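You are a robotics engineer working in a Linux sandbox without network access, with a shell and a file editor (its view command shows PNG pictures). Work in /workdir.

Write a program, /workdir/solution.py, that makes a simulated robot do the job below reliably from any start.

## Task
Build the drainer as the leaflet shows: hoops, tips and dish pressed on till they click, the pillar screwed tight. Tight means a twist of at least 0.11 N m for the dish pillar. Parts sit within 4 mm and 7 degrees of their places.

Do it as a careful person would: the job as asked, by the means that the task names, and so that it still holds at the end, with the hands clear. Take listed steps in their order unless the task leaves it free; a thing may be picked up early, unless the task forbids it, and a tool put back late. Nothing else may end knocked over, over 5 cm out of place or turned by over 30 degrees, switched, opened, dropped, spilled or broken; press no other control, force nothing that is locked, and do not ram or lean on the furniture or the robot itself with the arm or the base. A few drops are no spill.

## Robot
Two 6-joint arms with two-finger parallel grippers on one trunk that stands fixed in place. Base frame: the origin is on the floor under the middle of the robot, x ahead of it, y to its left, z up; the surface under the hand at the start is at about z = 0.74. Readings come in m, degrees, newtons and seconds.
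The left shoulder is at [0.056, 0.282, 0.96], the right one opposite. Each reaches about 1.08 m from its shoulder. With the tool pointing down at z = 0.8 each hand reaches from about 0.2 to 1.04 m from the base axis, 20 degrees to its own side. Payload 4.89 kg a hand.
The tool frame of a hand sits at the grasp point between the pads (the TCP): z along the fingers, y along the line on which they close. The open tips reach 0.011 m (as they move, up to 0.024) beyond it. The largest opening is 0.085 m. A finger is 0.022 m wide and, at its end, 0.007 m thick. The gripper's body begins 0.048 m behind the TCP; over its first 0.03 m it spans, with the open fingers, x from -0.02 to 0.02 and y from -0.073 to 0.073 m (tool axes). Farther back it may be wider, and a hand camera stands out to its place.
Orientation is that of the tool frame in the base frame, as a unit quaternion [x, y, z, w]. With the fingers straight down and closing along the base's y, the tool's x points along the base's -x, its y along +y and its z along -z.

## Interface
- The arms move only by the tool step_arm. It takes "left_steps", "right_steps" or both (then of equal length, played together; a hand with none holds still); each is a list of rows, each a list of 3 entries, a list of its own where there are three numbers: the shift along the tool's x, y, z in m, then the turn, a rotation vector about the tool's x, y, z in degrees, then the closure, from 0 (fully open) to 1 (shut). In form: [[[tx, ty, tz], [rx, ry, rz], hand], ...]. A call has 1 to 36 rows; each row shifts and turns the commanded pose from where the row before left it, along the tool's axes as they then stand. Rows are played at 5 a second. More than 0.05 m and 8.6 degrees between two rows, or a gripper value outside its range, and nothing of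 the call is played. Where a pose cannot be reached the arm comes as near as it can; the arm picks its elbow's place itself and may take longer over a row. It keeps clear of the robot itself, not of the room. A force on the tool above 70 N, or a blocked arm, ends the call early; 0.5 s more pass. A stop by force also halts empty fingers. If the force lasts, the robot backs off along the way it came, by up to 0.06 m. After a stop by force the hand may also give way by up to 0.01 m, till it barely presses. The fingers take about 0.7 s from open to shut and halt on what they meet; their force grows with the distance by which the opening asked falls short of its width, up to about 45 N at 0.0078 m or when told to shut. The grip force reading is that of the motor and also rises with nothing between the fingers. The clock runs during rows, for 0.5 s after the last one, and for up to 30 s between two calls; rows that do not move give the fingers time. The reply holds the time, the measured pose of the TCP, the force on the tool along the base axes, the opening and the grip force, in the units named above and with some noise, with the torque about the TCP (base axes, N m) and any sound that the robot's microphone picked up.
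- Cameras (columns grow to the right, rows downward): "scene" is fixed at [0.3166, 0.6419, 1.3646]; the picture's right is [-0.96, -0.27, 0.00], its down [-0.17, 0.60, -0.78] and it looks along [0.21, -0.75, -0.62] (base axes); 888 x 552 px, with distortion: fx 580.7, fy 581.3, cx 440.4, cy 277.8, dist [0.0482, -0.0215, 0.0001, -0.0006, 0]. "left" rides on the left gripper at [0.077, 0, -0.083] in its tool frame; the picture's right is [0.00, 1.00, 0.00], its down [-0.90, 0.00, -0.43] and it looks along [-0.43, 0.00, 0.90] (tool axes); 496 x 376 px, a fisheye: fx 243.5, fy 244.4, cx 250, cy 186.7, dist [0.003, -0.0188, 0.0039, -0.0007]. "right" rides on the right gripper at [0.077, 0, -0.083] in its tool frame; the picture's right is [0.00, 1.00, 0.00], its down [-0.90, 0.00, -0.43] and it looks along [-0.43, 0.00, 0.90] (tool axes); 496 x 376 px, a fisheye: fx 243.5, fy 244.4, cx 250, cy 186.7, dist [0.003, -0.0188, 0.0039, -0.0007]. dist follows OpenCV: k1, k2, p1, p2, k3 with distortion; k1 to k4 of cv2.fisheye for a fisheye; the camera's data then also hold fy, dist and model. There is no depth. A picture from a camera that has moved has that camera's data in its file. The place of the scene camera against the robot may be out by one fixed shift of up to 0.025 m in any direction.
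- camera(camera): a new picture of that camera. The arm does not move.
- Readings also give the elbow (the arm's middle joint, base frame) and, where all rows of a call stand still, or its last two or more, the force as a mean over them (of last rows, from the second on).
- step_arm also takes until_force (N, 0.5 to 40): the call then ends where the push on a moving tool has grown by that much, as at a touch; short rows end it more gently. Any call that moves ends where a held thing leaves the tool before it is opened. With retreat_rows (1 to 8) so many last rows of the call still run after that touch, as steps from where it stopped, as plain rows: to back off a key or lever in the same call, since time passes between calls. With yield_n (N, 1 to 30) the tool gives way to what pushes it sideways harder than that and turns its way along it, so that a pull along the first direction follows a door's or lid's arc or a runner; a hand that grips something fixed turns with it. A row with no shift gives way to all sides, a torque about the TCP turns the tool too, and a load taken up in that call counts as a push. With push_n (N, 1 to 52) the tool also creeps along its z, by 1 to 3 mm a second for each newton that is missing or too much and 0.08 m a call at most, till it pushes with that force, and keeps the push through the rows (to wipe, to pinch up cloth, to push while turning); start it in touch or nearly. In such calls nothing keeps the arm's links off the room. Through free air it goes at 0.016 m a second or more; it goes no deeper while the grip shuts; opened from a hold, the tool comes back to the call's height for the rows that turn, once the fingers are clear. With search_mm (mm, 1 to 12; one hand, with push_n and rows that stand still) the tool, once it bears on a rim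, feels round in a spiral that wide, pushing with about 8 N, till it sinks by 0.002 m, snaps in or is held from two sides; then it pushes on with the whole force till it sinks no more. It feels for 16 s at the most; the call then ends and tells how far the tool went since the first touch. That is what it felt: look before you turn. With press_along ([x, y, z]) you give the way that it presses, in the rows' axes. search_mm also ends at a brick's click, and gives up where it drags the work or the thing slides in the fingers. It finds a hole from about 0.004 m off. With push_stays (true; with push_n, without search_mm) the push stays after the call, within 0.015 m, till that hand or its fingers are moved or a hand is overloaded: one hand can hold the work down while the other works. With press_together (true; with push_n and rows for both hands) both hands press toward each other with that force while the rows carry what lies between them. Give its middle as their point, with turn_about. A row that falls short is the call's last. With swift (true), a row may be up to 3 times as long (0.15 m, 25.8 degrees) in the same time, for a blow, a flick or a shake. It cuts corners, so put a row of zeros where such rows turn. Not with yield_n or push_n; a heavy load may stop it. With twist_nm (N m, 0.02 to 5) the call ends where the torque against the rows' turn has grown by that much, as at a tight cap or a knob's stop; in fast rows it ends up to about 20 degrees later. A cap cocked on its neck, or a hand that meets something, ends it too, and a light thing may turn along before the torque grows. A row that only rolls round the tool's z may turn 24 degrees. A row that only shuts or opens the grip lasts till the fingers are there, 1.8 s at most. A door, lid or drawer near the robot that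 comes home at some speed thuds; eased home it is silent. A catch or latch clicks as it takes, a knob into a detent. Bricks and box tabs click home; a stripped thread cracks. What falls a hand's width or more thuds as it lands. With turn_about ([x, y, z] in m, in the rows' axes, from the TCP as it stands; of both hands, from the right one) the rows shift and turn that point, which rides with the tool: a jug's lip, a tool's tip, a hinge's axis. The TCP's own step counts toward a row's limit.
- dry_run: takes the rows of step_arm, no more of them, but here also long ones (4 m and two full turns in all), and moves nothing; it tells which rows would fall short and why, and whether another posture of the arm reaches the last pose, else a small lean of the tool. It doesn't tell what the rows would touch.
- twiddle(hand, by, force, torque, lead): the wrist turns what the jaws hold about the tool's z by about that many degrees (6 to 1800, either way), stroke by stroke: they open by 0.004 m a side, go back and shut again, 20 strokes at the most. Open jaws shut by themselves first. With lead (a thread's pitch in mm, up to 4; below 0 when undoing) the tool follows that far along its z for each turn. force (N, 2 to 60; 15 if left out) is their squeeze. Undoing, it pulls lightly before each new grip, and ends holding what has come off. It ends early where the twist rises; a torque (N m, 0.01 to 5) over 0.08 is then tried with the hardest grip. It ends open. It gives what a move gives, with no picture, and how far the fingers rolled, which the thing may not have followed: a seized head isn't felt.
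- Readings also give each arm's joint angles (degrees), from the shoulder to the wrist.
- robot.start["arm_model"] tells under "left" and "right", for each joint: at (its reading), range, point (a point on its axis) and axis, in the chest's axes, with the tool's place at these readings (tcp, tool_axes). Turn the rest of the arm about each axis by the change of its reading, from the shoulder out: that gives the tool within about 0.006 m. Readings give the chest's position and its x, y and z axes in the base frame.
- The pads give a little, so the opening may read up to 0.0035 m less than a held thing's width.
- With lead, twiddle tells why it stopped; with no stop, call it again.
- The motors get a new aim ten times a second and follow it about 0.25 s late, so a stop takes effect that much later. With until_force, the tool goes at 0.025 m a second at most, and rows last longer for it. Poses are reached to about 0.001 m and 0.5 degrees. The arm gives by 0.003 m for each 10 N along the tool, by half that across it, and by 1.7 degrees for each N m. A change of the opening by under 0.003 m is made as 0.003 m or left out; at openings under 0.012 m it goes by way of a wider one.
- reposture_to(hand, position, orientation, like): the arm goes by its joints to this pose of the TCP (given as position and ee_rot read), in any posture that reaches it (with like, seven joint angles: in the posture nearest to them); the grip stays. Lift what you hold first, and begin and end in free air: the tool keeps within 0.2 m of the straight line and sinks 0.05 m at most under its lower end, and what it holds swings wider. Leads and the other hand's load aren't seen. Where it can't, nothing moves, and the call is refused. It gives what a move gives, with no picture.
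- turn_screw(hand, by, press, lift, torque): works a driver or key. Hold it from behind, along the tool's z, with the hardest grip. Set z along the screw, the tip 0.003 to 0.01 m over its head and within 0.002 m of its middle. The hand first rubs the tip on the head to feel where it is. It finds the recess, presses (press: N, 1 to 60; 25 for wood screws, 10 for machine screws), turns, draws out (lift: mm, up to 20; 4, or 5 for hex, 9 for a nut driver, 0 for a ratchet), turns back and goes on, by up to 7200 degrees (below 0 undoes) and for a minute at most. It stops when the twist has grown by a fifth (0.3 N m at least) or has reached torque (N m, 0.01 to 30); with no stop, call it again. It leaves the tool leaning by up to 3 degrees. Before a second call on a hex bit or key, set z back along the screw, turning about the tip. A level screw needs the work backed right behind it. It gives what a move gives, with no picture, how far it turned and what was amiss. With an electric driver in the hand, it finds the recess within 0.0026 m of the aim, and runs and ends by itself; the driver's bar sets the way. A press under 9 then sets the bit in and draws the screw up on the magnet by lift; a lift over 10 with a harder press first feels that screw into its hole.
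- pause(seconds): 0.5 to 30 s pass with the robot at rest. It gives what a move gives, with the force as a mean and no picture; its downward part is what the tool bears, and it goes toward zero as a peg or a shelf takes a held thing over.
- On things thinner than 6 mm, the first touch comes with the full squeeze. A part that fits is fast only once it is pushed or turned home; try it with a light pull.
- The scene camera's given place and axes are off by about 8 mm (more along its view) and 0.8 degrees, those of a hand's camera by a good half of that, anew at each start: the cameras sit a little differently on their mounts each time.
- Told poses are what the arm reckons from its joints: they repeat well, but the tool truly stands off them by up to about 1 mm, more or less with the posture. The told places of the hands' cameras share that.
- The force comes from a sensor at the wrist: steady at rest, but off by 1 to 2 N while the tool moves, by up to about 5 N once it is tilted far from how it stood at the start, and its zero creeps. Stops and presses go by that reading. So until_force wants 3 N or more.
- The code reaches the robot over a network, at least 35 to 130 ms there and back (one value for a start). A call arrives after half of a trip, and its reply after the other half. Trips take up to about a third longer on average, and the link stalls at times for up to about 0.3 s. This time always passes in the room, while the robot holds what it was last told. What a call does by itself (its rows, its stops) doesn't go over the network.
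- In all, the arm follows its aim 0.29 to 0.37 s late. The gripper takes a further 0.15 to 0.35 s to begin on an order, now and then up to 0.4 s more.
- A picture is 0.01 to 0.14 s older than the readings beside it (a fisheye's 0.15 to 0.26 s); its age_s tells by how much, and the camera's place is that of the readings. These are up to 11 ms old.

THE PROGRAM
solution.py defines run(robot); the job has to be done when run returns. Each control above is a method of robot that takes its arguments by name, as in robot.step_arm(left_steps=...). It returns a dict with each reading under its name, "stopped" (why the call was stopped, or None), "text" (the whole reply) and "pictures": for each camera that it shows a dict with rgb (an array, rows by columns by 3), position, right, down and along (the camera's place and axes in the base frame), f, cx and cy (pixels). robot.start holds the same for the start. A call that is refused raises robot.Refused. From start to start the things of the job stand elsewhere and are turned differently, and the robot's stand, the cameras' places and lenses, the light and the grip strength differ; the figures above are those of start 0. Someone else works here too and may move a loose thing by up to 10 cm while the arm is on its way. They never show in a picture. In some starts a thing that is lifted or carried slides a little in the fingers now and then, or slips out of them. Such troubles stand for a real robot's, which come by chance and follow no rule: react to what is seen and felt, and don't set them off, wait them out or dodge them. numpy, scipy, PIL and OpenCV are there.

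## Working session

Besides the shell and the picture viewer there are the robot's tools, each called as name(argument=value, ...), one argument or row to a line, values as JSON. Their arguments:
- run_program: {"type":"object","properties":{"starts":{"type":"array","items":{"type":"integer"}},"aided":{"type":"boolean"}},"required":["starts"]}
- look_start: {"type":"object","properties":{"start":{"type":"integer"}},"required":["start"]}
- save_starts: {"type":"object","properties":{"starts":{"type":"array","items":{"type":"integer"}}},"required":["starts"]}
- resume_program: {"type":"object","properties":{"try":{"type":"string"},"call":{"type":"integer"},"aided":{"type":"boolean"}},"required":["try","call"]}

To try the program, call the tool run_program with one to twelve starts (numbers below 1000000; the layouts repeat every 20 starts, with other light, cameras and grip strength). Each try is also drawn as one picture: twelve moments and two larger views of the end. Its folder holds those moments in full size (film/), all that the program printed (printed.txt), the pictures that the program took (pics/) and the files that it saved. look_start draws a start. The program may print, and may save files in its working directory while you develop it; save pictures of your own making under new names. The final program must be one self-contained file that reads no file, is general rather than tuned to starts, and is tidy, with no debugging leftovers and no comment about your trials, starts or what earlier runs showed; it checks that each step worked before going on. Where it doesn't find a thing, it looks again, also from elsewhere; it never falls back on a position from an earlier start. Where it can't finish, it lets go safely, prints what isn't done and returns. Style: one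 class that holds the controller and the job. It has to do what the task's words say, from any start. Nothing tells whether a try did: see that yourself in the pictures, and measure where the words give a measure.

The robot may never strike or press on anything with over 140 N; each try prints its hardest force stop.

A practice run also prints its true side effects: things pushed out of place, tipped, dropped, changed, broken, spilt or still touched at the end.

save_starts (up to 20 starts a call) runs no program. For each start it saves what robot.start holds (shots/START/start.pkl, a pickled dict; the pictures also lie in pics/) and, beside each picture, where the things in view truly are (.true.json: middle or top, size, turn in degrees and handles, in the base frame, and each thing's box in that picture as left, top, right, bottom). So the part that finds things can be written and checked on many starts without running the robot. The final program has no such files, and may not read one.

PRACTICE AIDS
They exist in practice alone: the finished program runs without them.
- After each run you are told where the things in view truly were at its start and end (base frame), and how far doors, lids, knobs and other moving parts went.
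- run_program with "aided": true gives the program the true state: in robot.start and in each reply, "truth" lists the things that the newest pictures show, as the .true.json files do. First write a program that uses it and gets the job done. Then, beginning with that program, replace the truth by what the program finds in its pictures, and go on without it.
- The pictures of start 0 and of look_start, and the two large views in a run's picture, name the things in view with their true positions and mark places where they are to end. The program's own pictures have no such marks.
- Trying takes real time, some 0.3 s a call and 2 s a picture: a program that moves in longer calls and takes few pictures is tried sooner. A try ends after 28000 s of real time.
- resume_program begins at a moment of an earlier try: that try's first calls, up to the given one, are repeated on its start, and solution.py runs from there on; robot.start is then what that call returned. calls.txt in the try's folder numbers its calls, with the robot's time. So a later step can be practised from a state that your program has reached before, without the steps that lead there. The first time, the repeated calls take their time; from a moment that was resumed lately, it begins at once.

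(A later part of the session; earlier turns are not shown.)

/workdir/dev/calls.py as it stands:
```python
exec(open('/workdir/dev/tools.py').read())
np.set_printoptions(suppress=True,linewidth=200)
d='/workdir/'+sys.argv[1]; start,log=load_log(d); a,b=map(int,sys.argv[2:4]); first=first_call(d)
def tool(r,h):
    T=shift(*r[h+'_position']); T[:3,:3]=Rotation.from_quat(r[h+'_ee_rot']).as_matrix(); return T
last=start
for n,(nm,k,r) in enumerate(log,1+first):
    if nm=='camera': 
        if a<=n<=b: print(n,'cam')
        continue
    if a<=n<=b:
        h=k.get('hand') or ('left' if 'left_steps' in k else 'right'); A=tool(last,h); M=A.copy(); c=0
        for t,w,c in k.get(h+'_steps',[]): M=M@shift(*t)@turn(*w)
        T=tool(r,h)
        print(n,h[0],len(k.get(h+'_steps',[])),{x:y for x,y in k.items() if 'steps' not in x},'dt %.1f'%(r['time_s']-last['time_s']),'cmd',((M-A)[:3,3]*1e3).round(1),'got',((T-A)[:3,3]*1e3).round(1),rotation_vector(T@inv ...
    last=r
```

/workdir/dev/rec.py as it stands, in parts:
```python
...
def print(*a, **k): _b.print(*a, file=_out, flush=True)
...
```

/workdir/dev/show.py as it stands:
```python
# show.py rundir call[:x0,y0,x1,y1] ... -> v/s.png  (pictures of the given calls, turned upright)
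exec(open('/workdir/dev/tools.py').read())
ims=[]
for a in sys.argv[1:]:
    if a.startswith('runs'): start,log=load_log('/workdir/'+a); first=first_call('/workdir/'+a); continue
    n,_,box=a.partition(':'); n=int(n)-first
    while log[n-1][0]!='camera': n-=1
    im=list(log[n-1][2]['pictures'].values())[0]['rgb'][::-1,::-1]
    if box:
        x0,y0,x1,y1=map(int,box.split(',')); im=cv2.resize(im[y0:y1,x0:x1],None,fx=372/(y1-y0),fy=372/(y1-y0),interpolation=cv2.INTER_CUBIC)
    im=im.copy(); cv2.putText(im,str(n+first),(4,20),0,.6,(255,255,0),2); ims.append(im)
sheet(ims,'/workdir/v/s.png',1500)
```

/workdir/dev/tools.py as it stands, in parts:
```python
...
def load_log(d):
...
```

View /workdir/v/s.png

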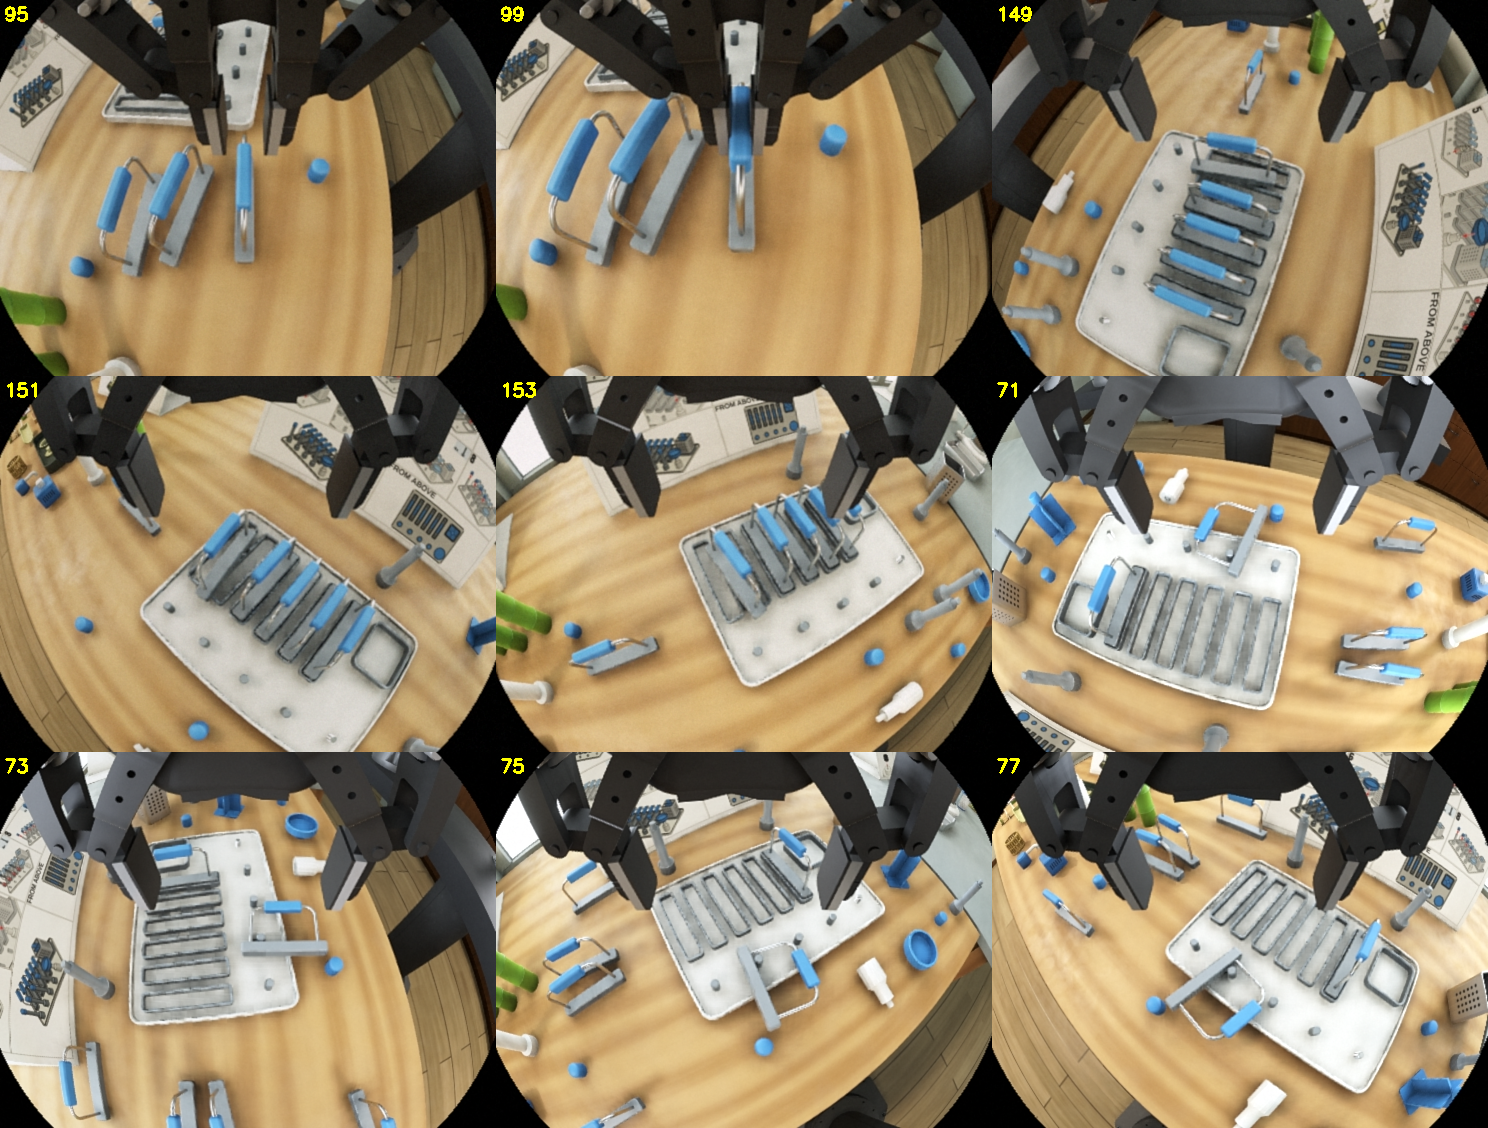

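```bash
cd /workdir; grep -h 'height\|pushed\|held\|tray\|seated' runs/007_start1/log.txt | cut -c1-100 | sed -n '2,24p'; grep -h 'height\|pushed\|held\|tray\|seated' runs/007_start3/log.txt | cut -c1-100 | sed -n '2,9p'; python dev/calls.py runs/007_start1 101 105 | cut -c1-220; python dev/calls.py runs/007_start1 130 135 | cut -c1-220; python - <<'E'
exec(open('/workdir/dev/tools.py').read())
st,log=load_log('/workdir/runs/007_start1'); print(log[104][2]['text'][-520:])
E
python dev/show.py runs/007_start1 99:190,60,310,300 101:190,60,310,300 108:190,60,310,300 128:190,60,310,300 130:190,60,310,300 84:190,60,310,300 86:190,60,310,300
```

```text
   held 0.93 212 [ 0.3  0.4 -0.   0.  -0.   0.1] | wide 0.93 212 [ 0.3  0.4 -0.5 -0.  -0.6  0.1] 0.0
   held 0.44 48 [ 0.1  0.1  0.1  0.1 -0.1  0. ] | wide 0.46 48 [-1.2  0.1  0.6  0.1 -0.9  0. ] 0.01 
   tray 0.85 4131 [ 0.03  0.58 -0.65 -0.05  0.03  0.02]
   height [-0.1 -0.6  6.4] [0.7, 0.1, -0.3] False
   height [-0.1 -0.2  1.5] [0.7, 0.0, 0.9] False
   pushed True [-3.7, 2.3, 1.7]
   tray 0.83 4022 [ 0.45 -0.21 -0.66 -0.07 -0.01  0.08]
   seated 0.92 165 [-0.12  0.05 -0.44 -0.05 -0.13  0.03]
   held 0.88 206 [-0.4  0.1 -0.   0.2 -0.   0.3] | wide 0.92 204 [-0.5  0.1 -0.5  0.2 -1.   0.2] 0.0
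   held 0.36 53 [-0.   0.1  0.1  0.1 -0.2  0. ] | wide 0.73 40 [1.1 0.1 4.1 0.1 0.  0. ] 0.01 SLID
   tray 0.83 3834 [-0.1  -0.12 -0.66 -0.03  0.    0.02]
   height [-0.8 -0.4  6.8] [0.7, 0.0, 0.4] False
   height [-0.2 -0.3  2. ] [-0.7, -0.2, 2.2] False
   pushed True [-2.9, 0.9, 0.1]
   tray 0.8 3777 [ 0.73 -0.02 -0.58 -0.07 -0.    0.1 ]
   seated 0.92 163 [-0.06  0.11 -0.87 -0.14 -0.09 -0.01]
   held 0.92 215 [-0.1 -0.  -0.1  0.2 -0.1 -0. ] | wide 0.89 205 [-0.6 -0.1 -0.9  0.3 -1.2  0.1] 0.0
   held 0.46 54 [ 0.1  0.1 -0.1  0.1 -0.   0. ] | wide 0.65 131 [ 1.8 -0.5 -1.4  0.4  0.6 -0.1] 0.01
   tray 0.86 3358 [ 0.26 -0.08 -0.53  0.    0.01 -0.04]
   height [-0.3  0.4  6. ] [0.1, -0.8, 1.0] False
   height [-0.1 -0.   2.6] [0.0, 0.4, -6.2] True
   tray 0.81 3299 [ 0.87 -0.   -0.21  0.03 -0.   -0.06]
   seated 0.91 160 [-0.14  0.15 -0.55 -0.18 -0.14  0.27]
   held 0.93 201 [-0.  -0.2 -0.1 -0.1 -0.  -0.4] | wide 0.93 201 [ 0.  -0.2 -0.6 -0.2 -0.2 -0.3] 0.0
   held 0.48 56 [-0.2  0.1 -0.1  0.1 -0.2  0. ] | wide 0.64 49 [-0.8  0.1  0.   0.  -0.7  0.1] 0.01 
   tray 0.89 4002 [ 0.02  0.59 -0.55 -0.17 -0.03  0.  ]
   height [-0.7 -0.2  6.1] [-2.0, 0.4, 0.3] False
   height [0.  0.1 1.6] [-1.5, 0.5, 0.8] False
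   pushed True [-1.3, 0.6, -1.3]
   tray 0.86 3946 [ 0.28 -0.21 -0.26 -0.19 -0.06  0.09]
   seated 0.92 164 [ 0.02  0.12 -0.84 -0.16 -0.03 -0.06]
101 cam
102 l 3 {} dt 1.4 cmd [ 1.5 -0.4 -5.9] got [ 1.  -0.3 -6. ] [ 0.1 -0.1  0.3] F [0.7, -0.3, -0.5] T [0.02, 0.1, 0.01] w 10.0 40.8 
103 l 5 {'until_force': 5} dt 1.1 cmd [  0.5  -0.1 -17.9] got [ 0.  -0.2 -4.5] [0.1 0.  0.2] F [-0.4, -0.3, 0.8] T [-0.02, 0.07, -0.01] w 10.0 41.0 3 (left hand): the force on the too
104 l 8 {'until_force': 11} dt 1.3 cmd [  0.5   0.1 -18.4] got [ 0.  -0.1  0. ] [ 0.2 -0.1  0.2] F [0.3, 0.3, 0.0] T [-0.01, 0.11, 0.01] w 10.0 40.6 3 (left hand): the force on the too
105 l 5 {'push_n': 10, 'search_mm': 3} dt 2.8 cmd [0. 0. 0.] got [-0.8  0.  -5.9] [-0.2  0.3 -0.3] F [0.0, 1.0, 1.4] T [-0.12, 0.07, 0.01] w 10.0 40.5 5 (left hand): it sank and bears ag
130 cam
131 l 3 {} dt 1.5 cmd [-0.7  0.5 -6.8] got [-1.2  0.7 -6.8] [-0.1  0.1  0.2] F [0.0, -0.3, 0.3] T [0.05, 0.0, 0.01] w 10.0 40.5 
132 l 5 {'until_force': 5} dt 1.4 cmd [  0.5  -0.2 -18. ] got [ 0.  0. -9.] [-0.  0. -0.] F [-0.5, 0.4, 0.6] T [-0.1, 0.07, -0.01] w 10.0 40.9 4 (left hand): the force on the too
133 l 6 {'until_force': 11} dt 1.3 cmd [  0.5  -0.2 -14. ] got [-0.2  0.  -0.1] [0.1 0.  0.1] F [-2.2, 0.8, 1.5] T [-0.04, 0.21, 0.0] w 10.0 41.0 4 (left hand): the force on the too
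134 l 5 {'push_n': 10, 'search_mm': 3} dt 17.3 cmd [0. 0. 0.] got [-3.5  0.8 -5.1] [-0.6 -0.8 -0.8] F [3.7, -3.1, 6.8] T [-0.35, 0.06, 0.45] w 10.0 41.0 
135 l 8 {'until_force': 24} dt 1.8 cmd [  0.   0. -18.] got [ 0.2 -0.8 -1.1] [ 0.3 -0.1  0.6] F [1.5, -0.6, -0.3] T [-0.02, 0.12, 0.02] w 10.0 40.6 6 (left hand): the force on the too
t_gripper_width: 0.0853
right_grip_force: 0.0
right_joint angles: [-45.9, -18.2, 0.0, 118.6, 100.1, 90.1, -45.8]
right_elbow: [-0.027, -0.32, 1.364]
left joints allow a turn about the tool's z of: [190.0, -150.0]
the left tool went since the first touch: [-0.0006, -0.0002, -0.0058]
chest position: [0.0001, -0.0001, 0.9602]
chest axes: [[1.0, 0.0, 0.0], [0.0, 1.0, 0.0001], [0.0, -0.0001, 1.0]]
stopped in row 5 (left hand): it sank and bears again, or is held from two sides; the commanded pose is now the measured one
```

View /workdir/v/s.png

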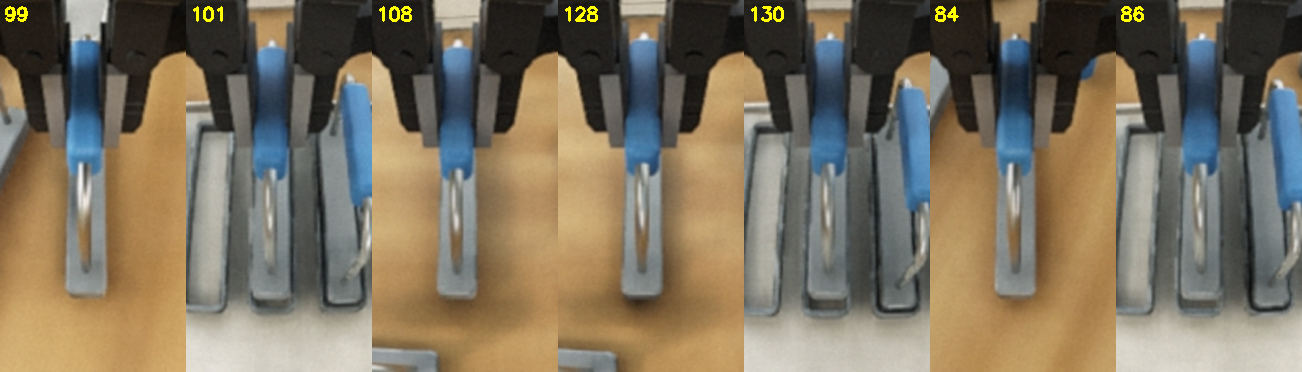

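```bash
cd /workdir; ls; ls dev runs; wc -l dev/*.py; cat dev/mk.sh; cat dev/p1_geometry.py dev/p2_kit.py
```

```text
__pycache__
dev
pics
runs
shots
solution.py
start0
v
dev:
ba.py
base.py
cal0.pkl
cal4.pkl
calls.py
e1.py
e2.py
e3.py
geo0.py
m1.py
m2.py
m3.py
m4.py
mk.sh
old_p5.txt
p1_geometry.py
p2_kit.py
p3_vision.py
p4_room.py
p5_robot.py
parts4.pkl
rec.py
show.py
t1.py
t10.py
t11.py
t12.py
t2.py
t3.py
t4.py
t5.py
t6.py
t7.py
t8.py
t9.py
tools.py

runs:
002_start0
003_start0
004_start1
004_start10
004_start13
004_start18
004_start3
004_start4
004_start7
004_start8
005_start1
005_start13
005_start3
005_start7
006_start20
006_start22
006_start24
006_start25
006_start26
006_start29
006_start30
006_start38
007_start1
007_start3
    45 dev/ba.py
    48 dev/base.py
    16 dev/calls.py
    23 dev/e1.py
    68 dev/e2.py
    26 dev/e3.py
    17 dev/geo0.py
    20 dev/m1.py
    34 dev/m2.py
    19 dev/m3.py
    20 dev/m4.py
   216 dev/p1_geometry.py
    66 dev/p2_kit.py
   371 dev/p3_vision.py
   143 dev/p4_room.py
   587 dev/p5_robot.py
    61 dev/rec.py
    12 dev/show.py
    12 dev/t1.py
    15 dev/t10.py
    15 dev/t11.py
     6 dev/t12.py
     3 dev/t2.py
    39 dev/t3.py
    32 dev/t4.py
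    16 dev/t5.py
    18 dev/t6.py
     7 dev/t7.py
    18 dev/t8.py
     6 dev/t9.py
   129 dev/tools.py
  2108 total
#!/bin/bash
# mk.sh dev|final [extra files]
cd /workdir/dev
if [ "$1" = final ]; then cat p1_geometry.py p2_kit.py p3_vision.py p4_room.py p5_robot.py | grep -v '#dev$' > ../solution.py
else shift; cat p1_geometry.py p2_kit.py p3_vision.py p4_room.py p5_robot.py rec.py "$@" > ../solution.py; fi
python -m py_compile ../solution.py && wc -l ../solution.py
from itertools import product
from types import SimpleNamespace as Record

import cv2
import numpy as np
from scipy import ndimage
from scipy.spatial import ConvexHull
from scipy.spatial.transform import Rotation

MM = 0.001
TABLE = 0.74
UP = np.array([0.0, 0.0, 1.0])
HANDS = ("left", "right")


# ---------------------------------------------------------------- poses (4 x 4 matrices)

def shift(x=0.0, y=0.0, z=0.0):
    pose = np.eye(4)
    pose[:3, 3] = x, y, z
    return pose


def turn(x=0.0, y=0.0, z=0.0):
    """The pose turned by this rotation vector, in degrees."""
    pose = np.eye(4)
    pose[:3, :3] = cv2.Rodrigues(np.radians([x, y, z]))[0]
    return pose


def inverse(pose):
    return np.linalg.inv(pose)


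def apply(pose, points):
    return np.asarray(points) @ pose[:3, :3].T + pose[:3, 3]


def nudged(pose, step):
    """The pose shifted by step[:3] and turned about its origin by step[3:], in the outer axes."""
    out = turn(*step[3:]) @ pose
    out[:3, 3] = pose[:3, 3] + step[:3]
    return out


def about(point, pose):
    """The same turn, but about this point."""
    return shift(*point) @ pose @ shift(*-np.asarray(point))


def upright(pose):
    return pose[2, 2] > 0.9


def leans(tool):
    return bool(tool[2, 2] > -0.99)


def standing(pose):
    """Whether a part stands on the table itself."""
    return pose[2, 2] > 0.999 and abs(pose[2, 3] - TABLE) < 0.001


def levelled(pose):
    """The same place and heading, but flat on the table."""
    return shift(*pose[:2, 3], TABLE) @ turn(z=heading(pose[:3, 0]))


def rotation_vector(pose):
    return Rotation.from_matrix(pose[:3, :3]).as_rotvec(degrees=True)


def gap(a, b):
    """Distance and angle between two poses."""
    return np.linalg.norm(a[:3, 3] - b[:3, 3]), np.linalg.norm(rotation_vector(inverse(a) @ b))


def heading(vector):
    return np.degrees(np.arctan2(vector[1], vector[0]))


def wrapped(angle, period=360.0):
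    return (angle + period / 2) % period - period / 2


def unit(vectors):
    return vectors / (np.linalg.norm(vectors, axis=-1, keepdims=True) + 1e-12)


def pointing_down(x, y, z, yaw=0.0):
    """Tool pose with the fingers down; at yaw 0 they close along y, the camera toward the robot."""
    return shift(x, y, z) @ turn(z=yaw) @ turn(y=180)


# ---------------------------------------------------------------- shapes made of convex solids

def outline(length, width, radius, z, centre=(0, 0), corner=4):
    """A rounded rectangle at height z (mm)."""
    points = []
    for quarter, (sx, sy) in enumerate([(1, 1), (-1, 1), (-1, -1), (1, -1)]):
        for angle in np.radians(90 * quarter + np.linspace(0, 90, corner)):
            points.append([centre[0] + sx * (length / 2 - radius) + radius * np.cos(angle),
                           centre[1] + sy * (width / 2 - radius) + radius * np.sin(angle), z])
    return np.array(points)


def block(length, width, radius, low, high, centre=(0, 0)):
    return np.vstack([outline(length, width, radius, z, centre) for z in (low, high)])


def lathe(profile, centre=(0, 0), sides=32):
    """The corners of a round solid with these (diameter, height) pairs (mm)."""
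    angles = np.arange(sides) * 2 * np.pi / sides
    return np.array([[centre[0] + d / 2 * np.cos(a), centre[1] + d / 2 * np.sin(a), z]
                     for d, z in profile for a in angles])


def rod(start, end, diameter):
    start, way = np.array(start, float), np.subtract(end, start)
    swing = Rotation.align_vectors([way], [UP])[0]
    return start + swing.apply(lathe([(diameter, 0), (diameter, np.linalg.norm(way))], sides=8))


def fence(length, width, radius, wall, low, high, centre=(0, 0)):
    """The convex pieces of a wall round a rounded rectangle (mm)."""
    rings = [outline(length - 2 * d, width - 2 * d, max(radius - d, 0.3), z, centre, 3)
             for d in (0, wall) for z in (low, high)]
    return [np.vstack([ring[[i - 1, i]] for ring in rings]) for i in range(len(rings[0]))]


def solid(corners, colour):
    """A convex solid from its corners in mm: its faces, and points spread along its edges."""
    corners = np.asarray(corners, float) * MM
    hull = ConvexHull(corners)
    normals = hull.equations[:, :3]
    edges = []
    for face, (triangle, others) in enumerate(zip(hull.simplices, hull.neighbors)):
        for k, other in enumerate(others):
            if other > face and normals[face] @ normals[other] < 1 - 1e-7:
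                a, b = corners[np.delete(triangle, k)]
                length = np.linalg.norm(b - a)
                count = int(np.ceil(length / (2.5 * MM + length / 40)))
                edges += [np.r_[a + (b - a) * (i + 0.5) / count, (b - a) / length,
                                normals[face], normals[other], length / count] for i in range(count)]
    middle = (corners.min(0) + corners.max(0)) / 2
    return Record(corners=corners, colour=colour, edges=np.array(edges), middle=middle,
                  faces=np.unique(hull.equations.round(8), axis=0),
                  radius=np.linalg.norm(corners - middle, axis=1).max())


def shape(*pieces):
    """A rigid thing from (corners, colour) pairs."""
    solids = [solid(*piece) for piece in pieces]
    corners = np.vstack([s.corners for s in solids])
    middle = (corners.min(0) + corners.max(0)) / 2
    return Record(solids=solids, corners=corners, middle=middle,
                  radius=np.linalg.norm(corners - middle, axis=1).max(),
                  middles=np.array([s.middle for s in solids]), radii=np.array([s.radius for s in solids]),
                  edges=np.vstack([s.edges for s in solids]),
                  colours=np.concatenate([[s.colour] * len(s.edges) for s in solids]))


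def outside(solids, points):
    """About how far each point is outside these solids (below zero inside)."""
    return np.min([(points @ s.faces[:, :3].T + s.faces[:, 3]).max(1) for s in solids], 0)


def cast(origin, rays, things):
    """Distance to, and colour of, what each unit ray meets first among the (shape, pose) pairs."""
    depth, colour = np.full(len(rays), np.inf), np.full(len(rays), WOOD)
    for body, pose in things:
        start, ways = apply(inverse(pose), origin), rays @ pose[:3, :3]
        to = body.middle - start
        near = np.flatnonzero(to @ to - np.maximum(ways @ to, 0) ** 2 < body.radius ** 2)
        if not len(near):
            continue
        to = body.middles - start
        passes = ((to ** 2).sum(1) - body.radii ** 2)[:, None] < np.maximum(to @ ways[near].T, 0) ** 2
        for k in np.flatnonzero(passes.any(1)):
            piece, which = body.solids[k], near[passes[k]]
            slope = ways[which] @ piece.faces[:, :3].T + 1e-12
            reach = -(piece.faces[:, :3] @ start + piece.faces[:, 3]) / slope
            enter = np.where(slope < 0, reach, -np.inf).max(1)
            leave = np.where(slope > 0, reach, np.inf).min(1)
            hit = (enter < leave) & (enter > 0) & (enter < depth[which])
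            depth[which[hit]], colour[which[hit]] = enter[hit], piece.colour
    return depth, colour


WOOD, BLUE, GREY, WHITE, FLOOR, STEEL, DARK, WIRE, ROBOT = range(9)
FULLY_OPEN = 0.0853


def finger_reach(opening):
    """How far the finger tips reach beyond the TCP at this opening."""
    return np.sqrt(0.0575 ** 2 - (opening / 2 - 0.0057) ** 2) - 0.033


def gripper_pieces(opening, margin=0.0):
    """The corners (mm, tool frame) of the convex pieces of a gripper, grown by a margin in mm."""
    face, tip = opening / 2 / MM, finger_reach(opening) / MM
    swing = 0.8 * (1 - opening / FULLY_OPEN)
    knuckle = 30.6 + 31.5 * np.cos(swing) + 3.8 * np.sin(swing), -83.5 + 31.5 * np.sin(swing) - 3.8 * np.cos(swing)
    sections = [
        (11, [(face, tip), (face + 7.5, tip), (face + 14, tip - 19), (face + 14, tip - 40), (face, tip - 40)]),
        (14, [(face + 2, tip - 38), (face + 14, tip - 36), (face + 30, tip - 44), (knuckle[0] + 7, knuckle[1]),
              (knuckle[0], knuckle[1] - 7), (30, -90), (face + 2, tip - 50)]),
        (19.5, [(face + 1.5, tip - 41), (face + 8, tip - 38), (face + 14, tip - 44), (19, -82), (7, -74)])]
    pieces = [np.array([[x, side * y, z] for x in (-half, half) for y, z in section])
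              for half, section in sections for side in (-1, 1)]
    pieces += [block(62, 84, 14, -100, -59), lathe([(78, -85), (84, -200)], sides=12),
               block(26, 34, 2, -118, -72, (-47, 0))]
    if margin:
        cube = margin * np.array([[x, y, z] for x in (-1, 1) for y in (-1, 1) for z in (-1, 1)])
        pieces = [(piece[:, None] + cube).reshape(-1, 3) for piece in pieces]
    return pieces


# ---------------------------------------------------------------- the kit (mm; origins at the foot, z up)

TRAY_FLOOR = 8.0
SLOTS = [(28.3, 122.0 - 33 * i) for i in range(6)]
PINS = [(-66.0, 118.0 - 56 * i) for i in range(4)]
CUP_SEAT = (50.3, -105.1)
STUD = (-60.1, -112.0)

TRAY = shape(
    (block(194, 291, 11, 3.5, TRAY_FLOOR), FLOOR),
    *[(piece, FLOOR) for piece in fence(197.8, 295.3, 13, 3, 3.5, 12.6)],
    *[(piece, GREY) for at in SLOTS for piece in fence(107, 23.2, 4, 3.3, TRAY_FLOOR, 12.5, at)],
    *[(piece, GREY) for piece in fence(63.4, 63.4, 9.3, 3.3, TRAY_FLOOR, 15.5, CUP_SEAT)],
    *[(lathe([(9, TRAY_FLOOR), (9, 22.5), (7.2, 23.5)], at, 24), GREY) for at in PINS],
    (lathe([(7, TRAY_FLOOR), (7, 19.4), (5, 20.4)], STUD, 16), STEEL))

WIRE_PATH = [(41.5, 0, 10), (41.5, 0, 54), (39, 0, 62), (32, 0, 65.5), (22, 0, 65.5)]
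SHAPES = {
    "hoop": shape(
        (block(98.6, 16.6, 1.5, 0, 10.8), GREY), (block(13.5, 10.1, 2.8, -22.5, 22.5, (64.2, 0))[:, ::-1], BLUE),
        *[(rod(np.multiply(a, (side, 1, 1)), np.multiply(b, (side, 1, 1)), 4), WIRE)
          for side in (-1, 1) for a, b in zip(WIRE_PATH, WIRE_PATH[1:])]),
    "cup": shape((block(55.4, 55.4, 6, 0, 79.3), STEEL), (block(49, 49, 4, 79, 79.4), DARK)),
    "divider": shape(
        (block(47.6, 47.6, 4, 0, 4), BLUE), (block(47.6, 3, 0.3, 4, 73.5), BLUE), (block(3, 47.6, 0.3, 4, 73.5), BLUE),
        (lathe([(6, 73.5), (6, 79.7)], sides=12), BLUE), (lathe([(15.6, 79.7), (15.6, 92.5), (13.6, 93.5)]), BLUE)),
    "pillar": shape(
        (lathe([(29.4, 0), (29.4, 28.6), (18.9, 35)]), WHITE), (lathe([(18.9, 35), (18.9, 54.8)]), WHITE),
        (lathe([(8.6, 54.8), (8.6, 63.7), (7, 64.5)]), WHITE)),
    "dish": shape(
        (lathe([(27.6, 0), (27.6, 10)]), BLUE), (lathe([(27.6, 10), (56.8, 14.4), (56.8, 27.4), (55.4, 28.1)]), BLUE)),
    "peg": shape(
        (lathe([(25.4, 0), (25.4, 17.5), (14.6, 22.6)]), GREY), (lathe([(14.6, 22.6), (14, 84.5)]), GREY),
        (lathe([(8.4, 84.5), (8.4, 93.7), (7, 94.4)]), GREY)),
    "tip": shape((lathe([(18.8, 0), (18.8, 17), (16.4, 19.6), (10, 20.6)]), BLUE)),
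}


def part_kind(name, count, symmetry, width, hold, play, convincing, falls, pinches):
    """What is known of a kind of part.

    symmetry: the turn that leaves it alike (0 if round); width and hold: its width where the fingers take it,
    and the height of their tips; play: the gap to each finger on the way in; convincing: the least agreement
    with the pictures; falls: the turns that lay it down; pinches: x, z and width where it can be taken lying."""
    body = SHAPES[name]
    return name, Record(shape=body, count=count, symmetry=symmetry, width=width * MM, hold=hold * MM, play=play * MM,
                        height=body.corners[:, 2].max(), convincing=convincing, pinches=np.multiply(pinches, MM),
                        fallen=[resting(body, turn(y=tilt) @ turn(z=roll)) for tilt, roll in falls])


def resting(body, attitude):
    """The pose in which a body, so turned, just touches the plane z = 0, with its middle over the origin."""
    pose = attitude @ shift(*-body.middle)
    return shift(z=-apply(pose, body.corners)[:, 2].min()) @ pose


KINDS = dict([
    part_kind("hoop", 6, 180, 10, 52, 5, 0.5, [(93, 90)], [(x, z, 4) for x in (-41.5, 41.5) for z in (28, 38)]),
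    part_kind("cup", 1, 90, 55.4, 55, 7, 0.5, [(90, 0)], [(0, z, 55.4) for z in (35, 55)]),
    part_kind("divider", 1, 90, 15.6, 77, 6, 0.55, [(90, 0), (101.5, 45)], [(0, z, 15.6) for z in (87, 91, 95)]),
    part_kind("pillar", 1, 0, 18.9, 37, 6, 0.6, [(90, 0)], [(0, 13, 29.4), (0, 19, 29.4), (0, 47, 18.9)]),
    part_kind("dish", 1, 0, 56.8, 10, 7, 0.62, [(180, 0), (45, 0)], [(0, 21, 56.8)]),
    part_kind("peg", 4, 0, 14.2, 57, 7, 0.5, [(95, 0)], [(0, z, 14.4) for z in (42, 56, 70)]),
    part_kind("tip", 4, 0, 18.8, 3.5, 6, 0.65, [(90, 0), (180, 0)], [(0, z, 18.8) for z in (9, 12, 15)])])
```

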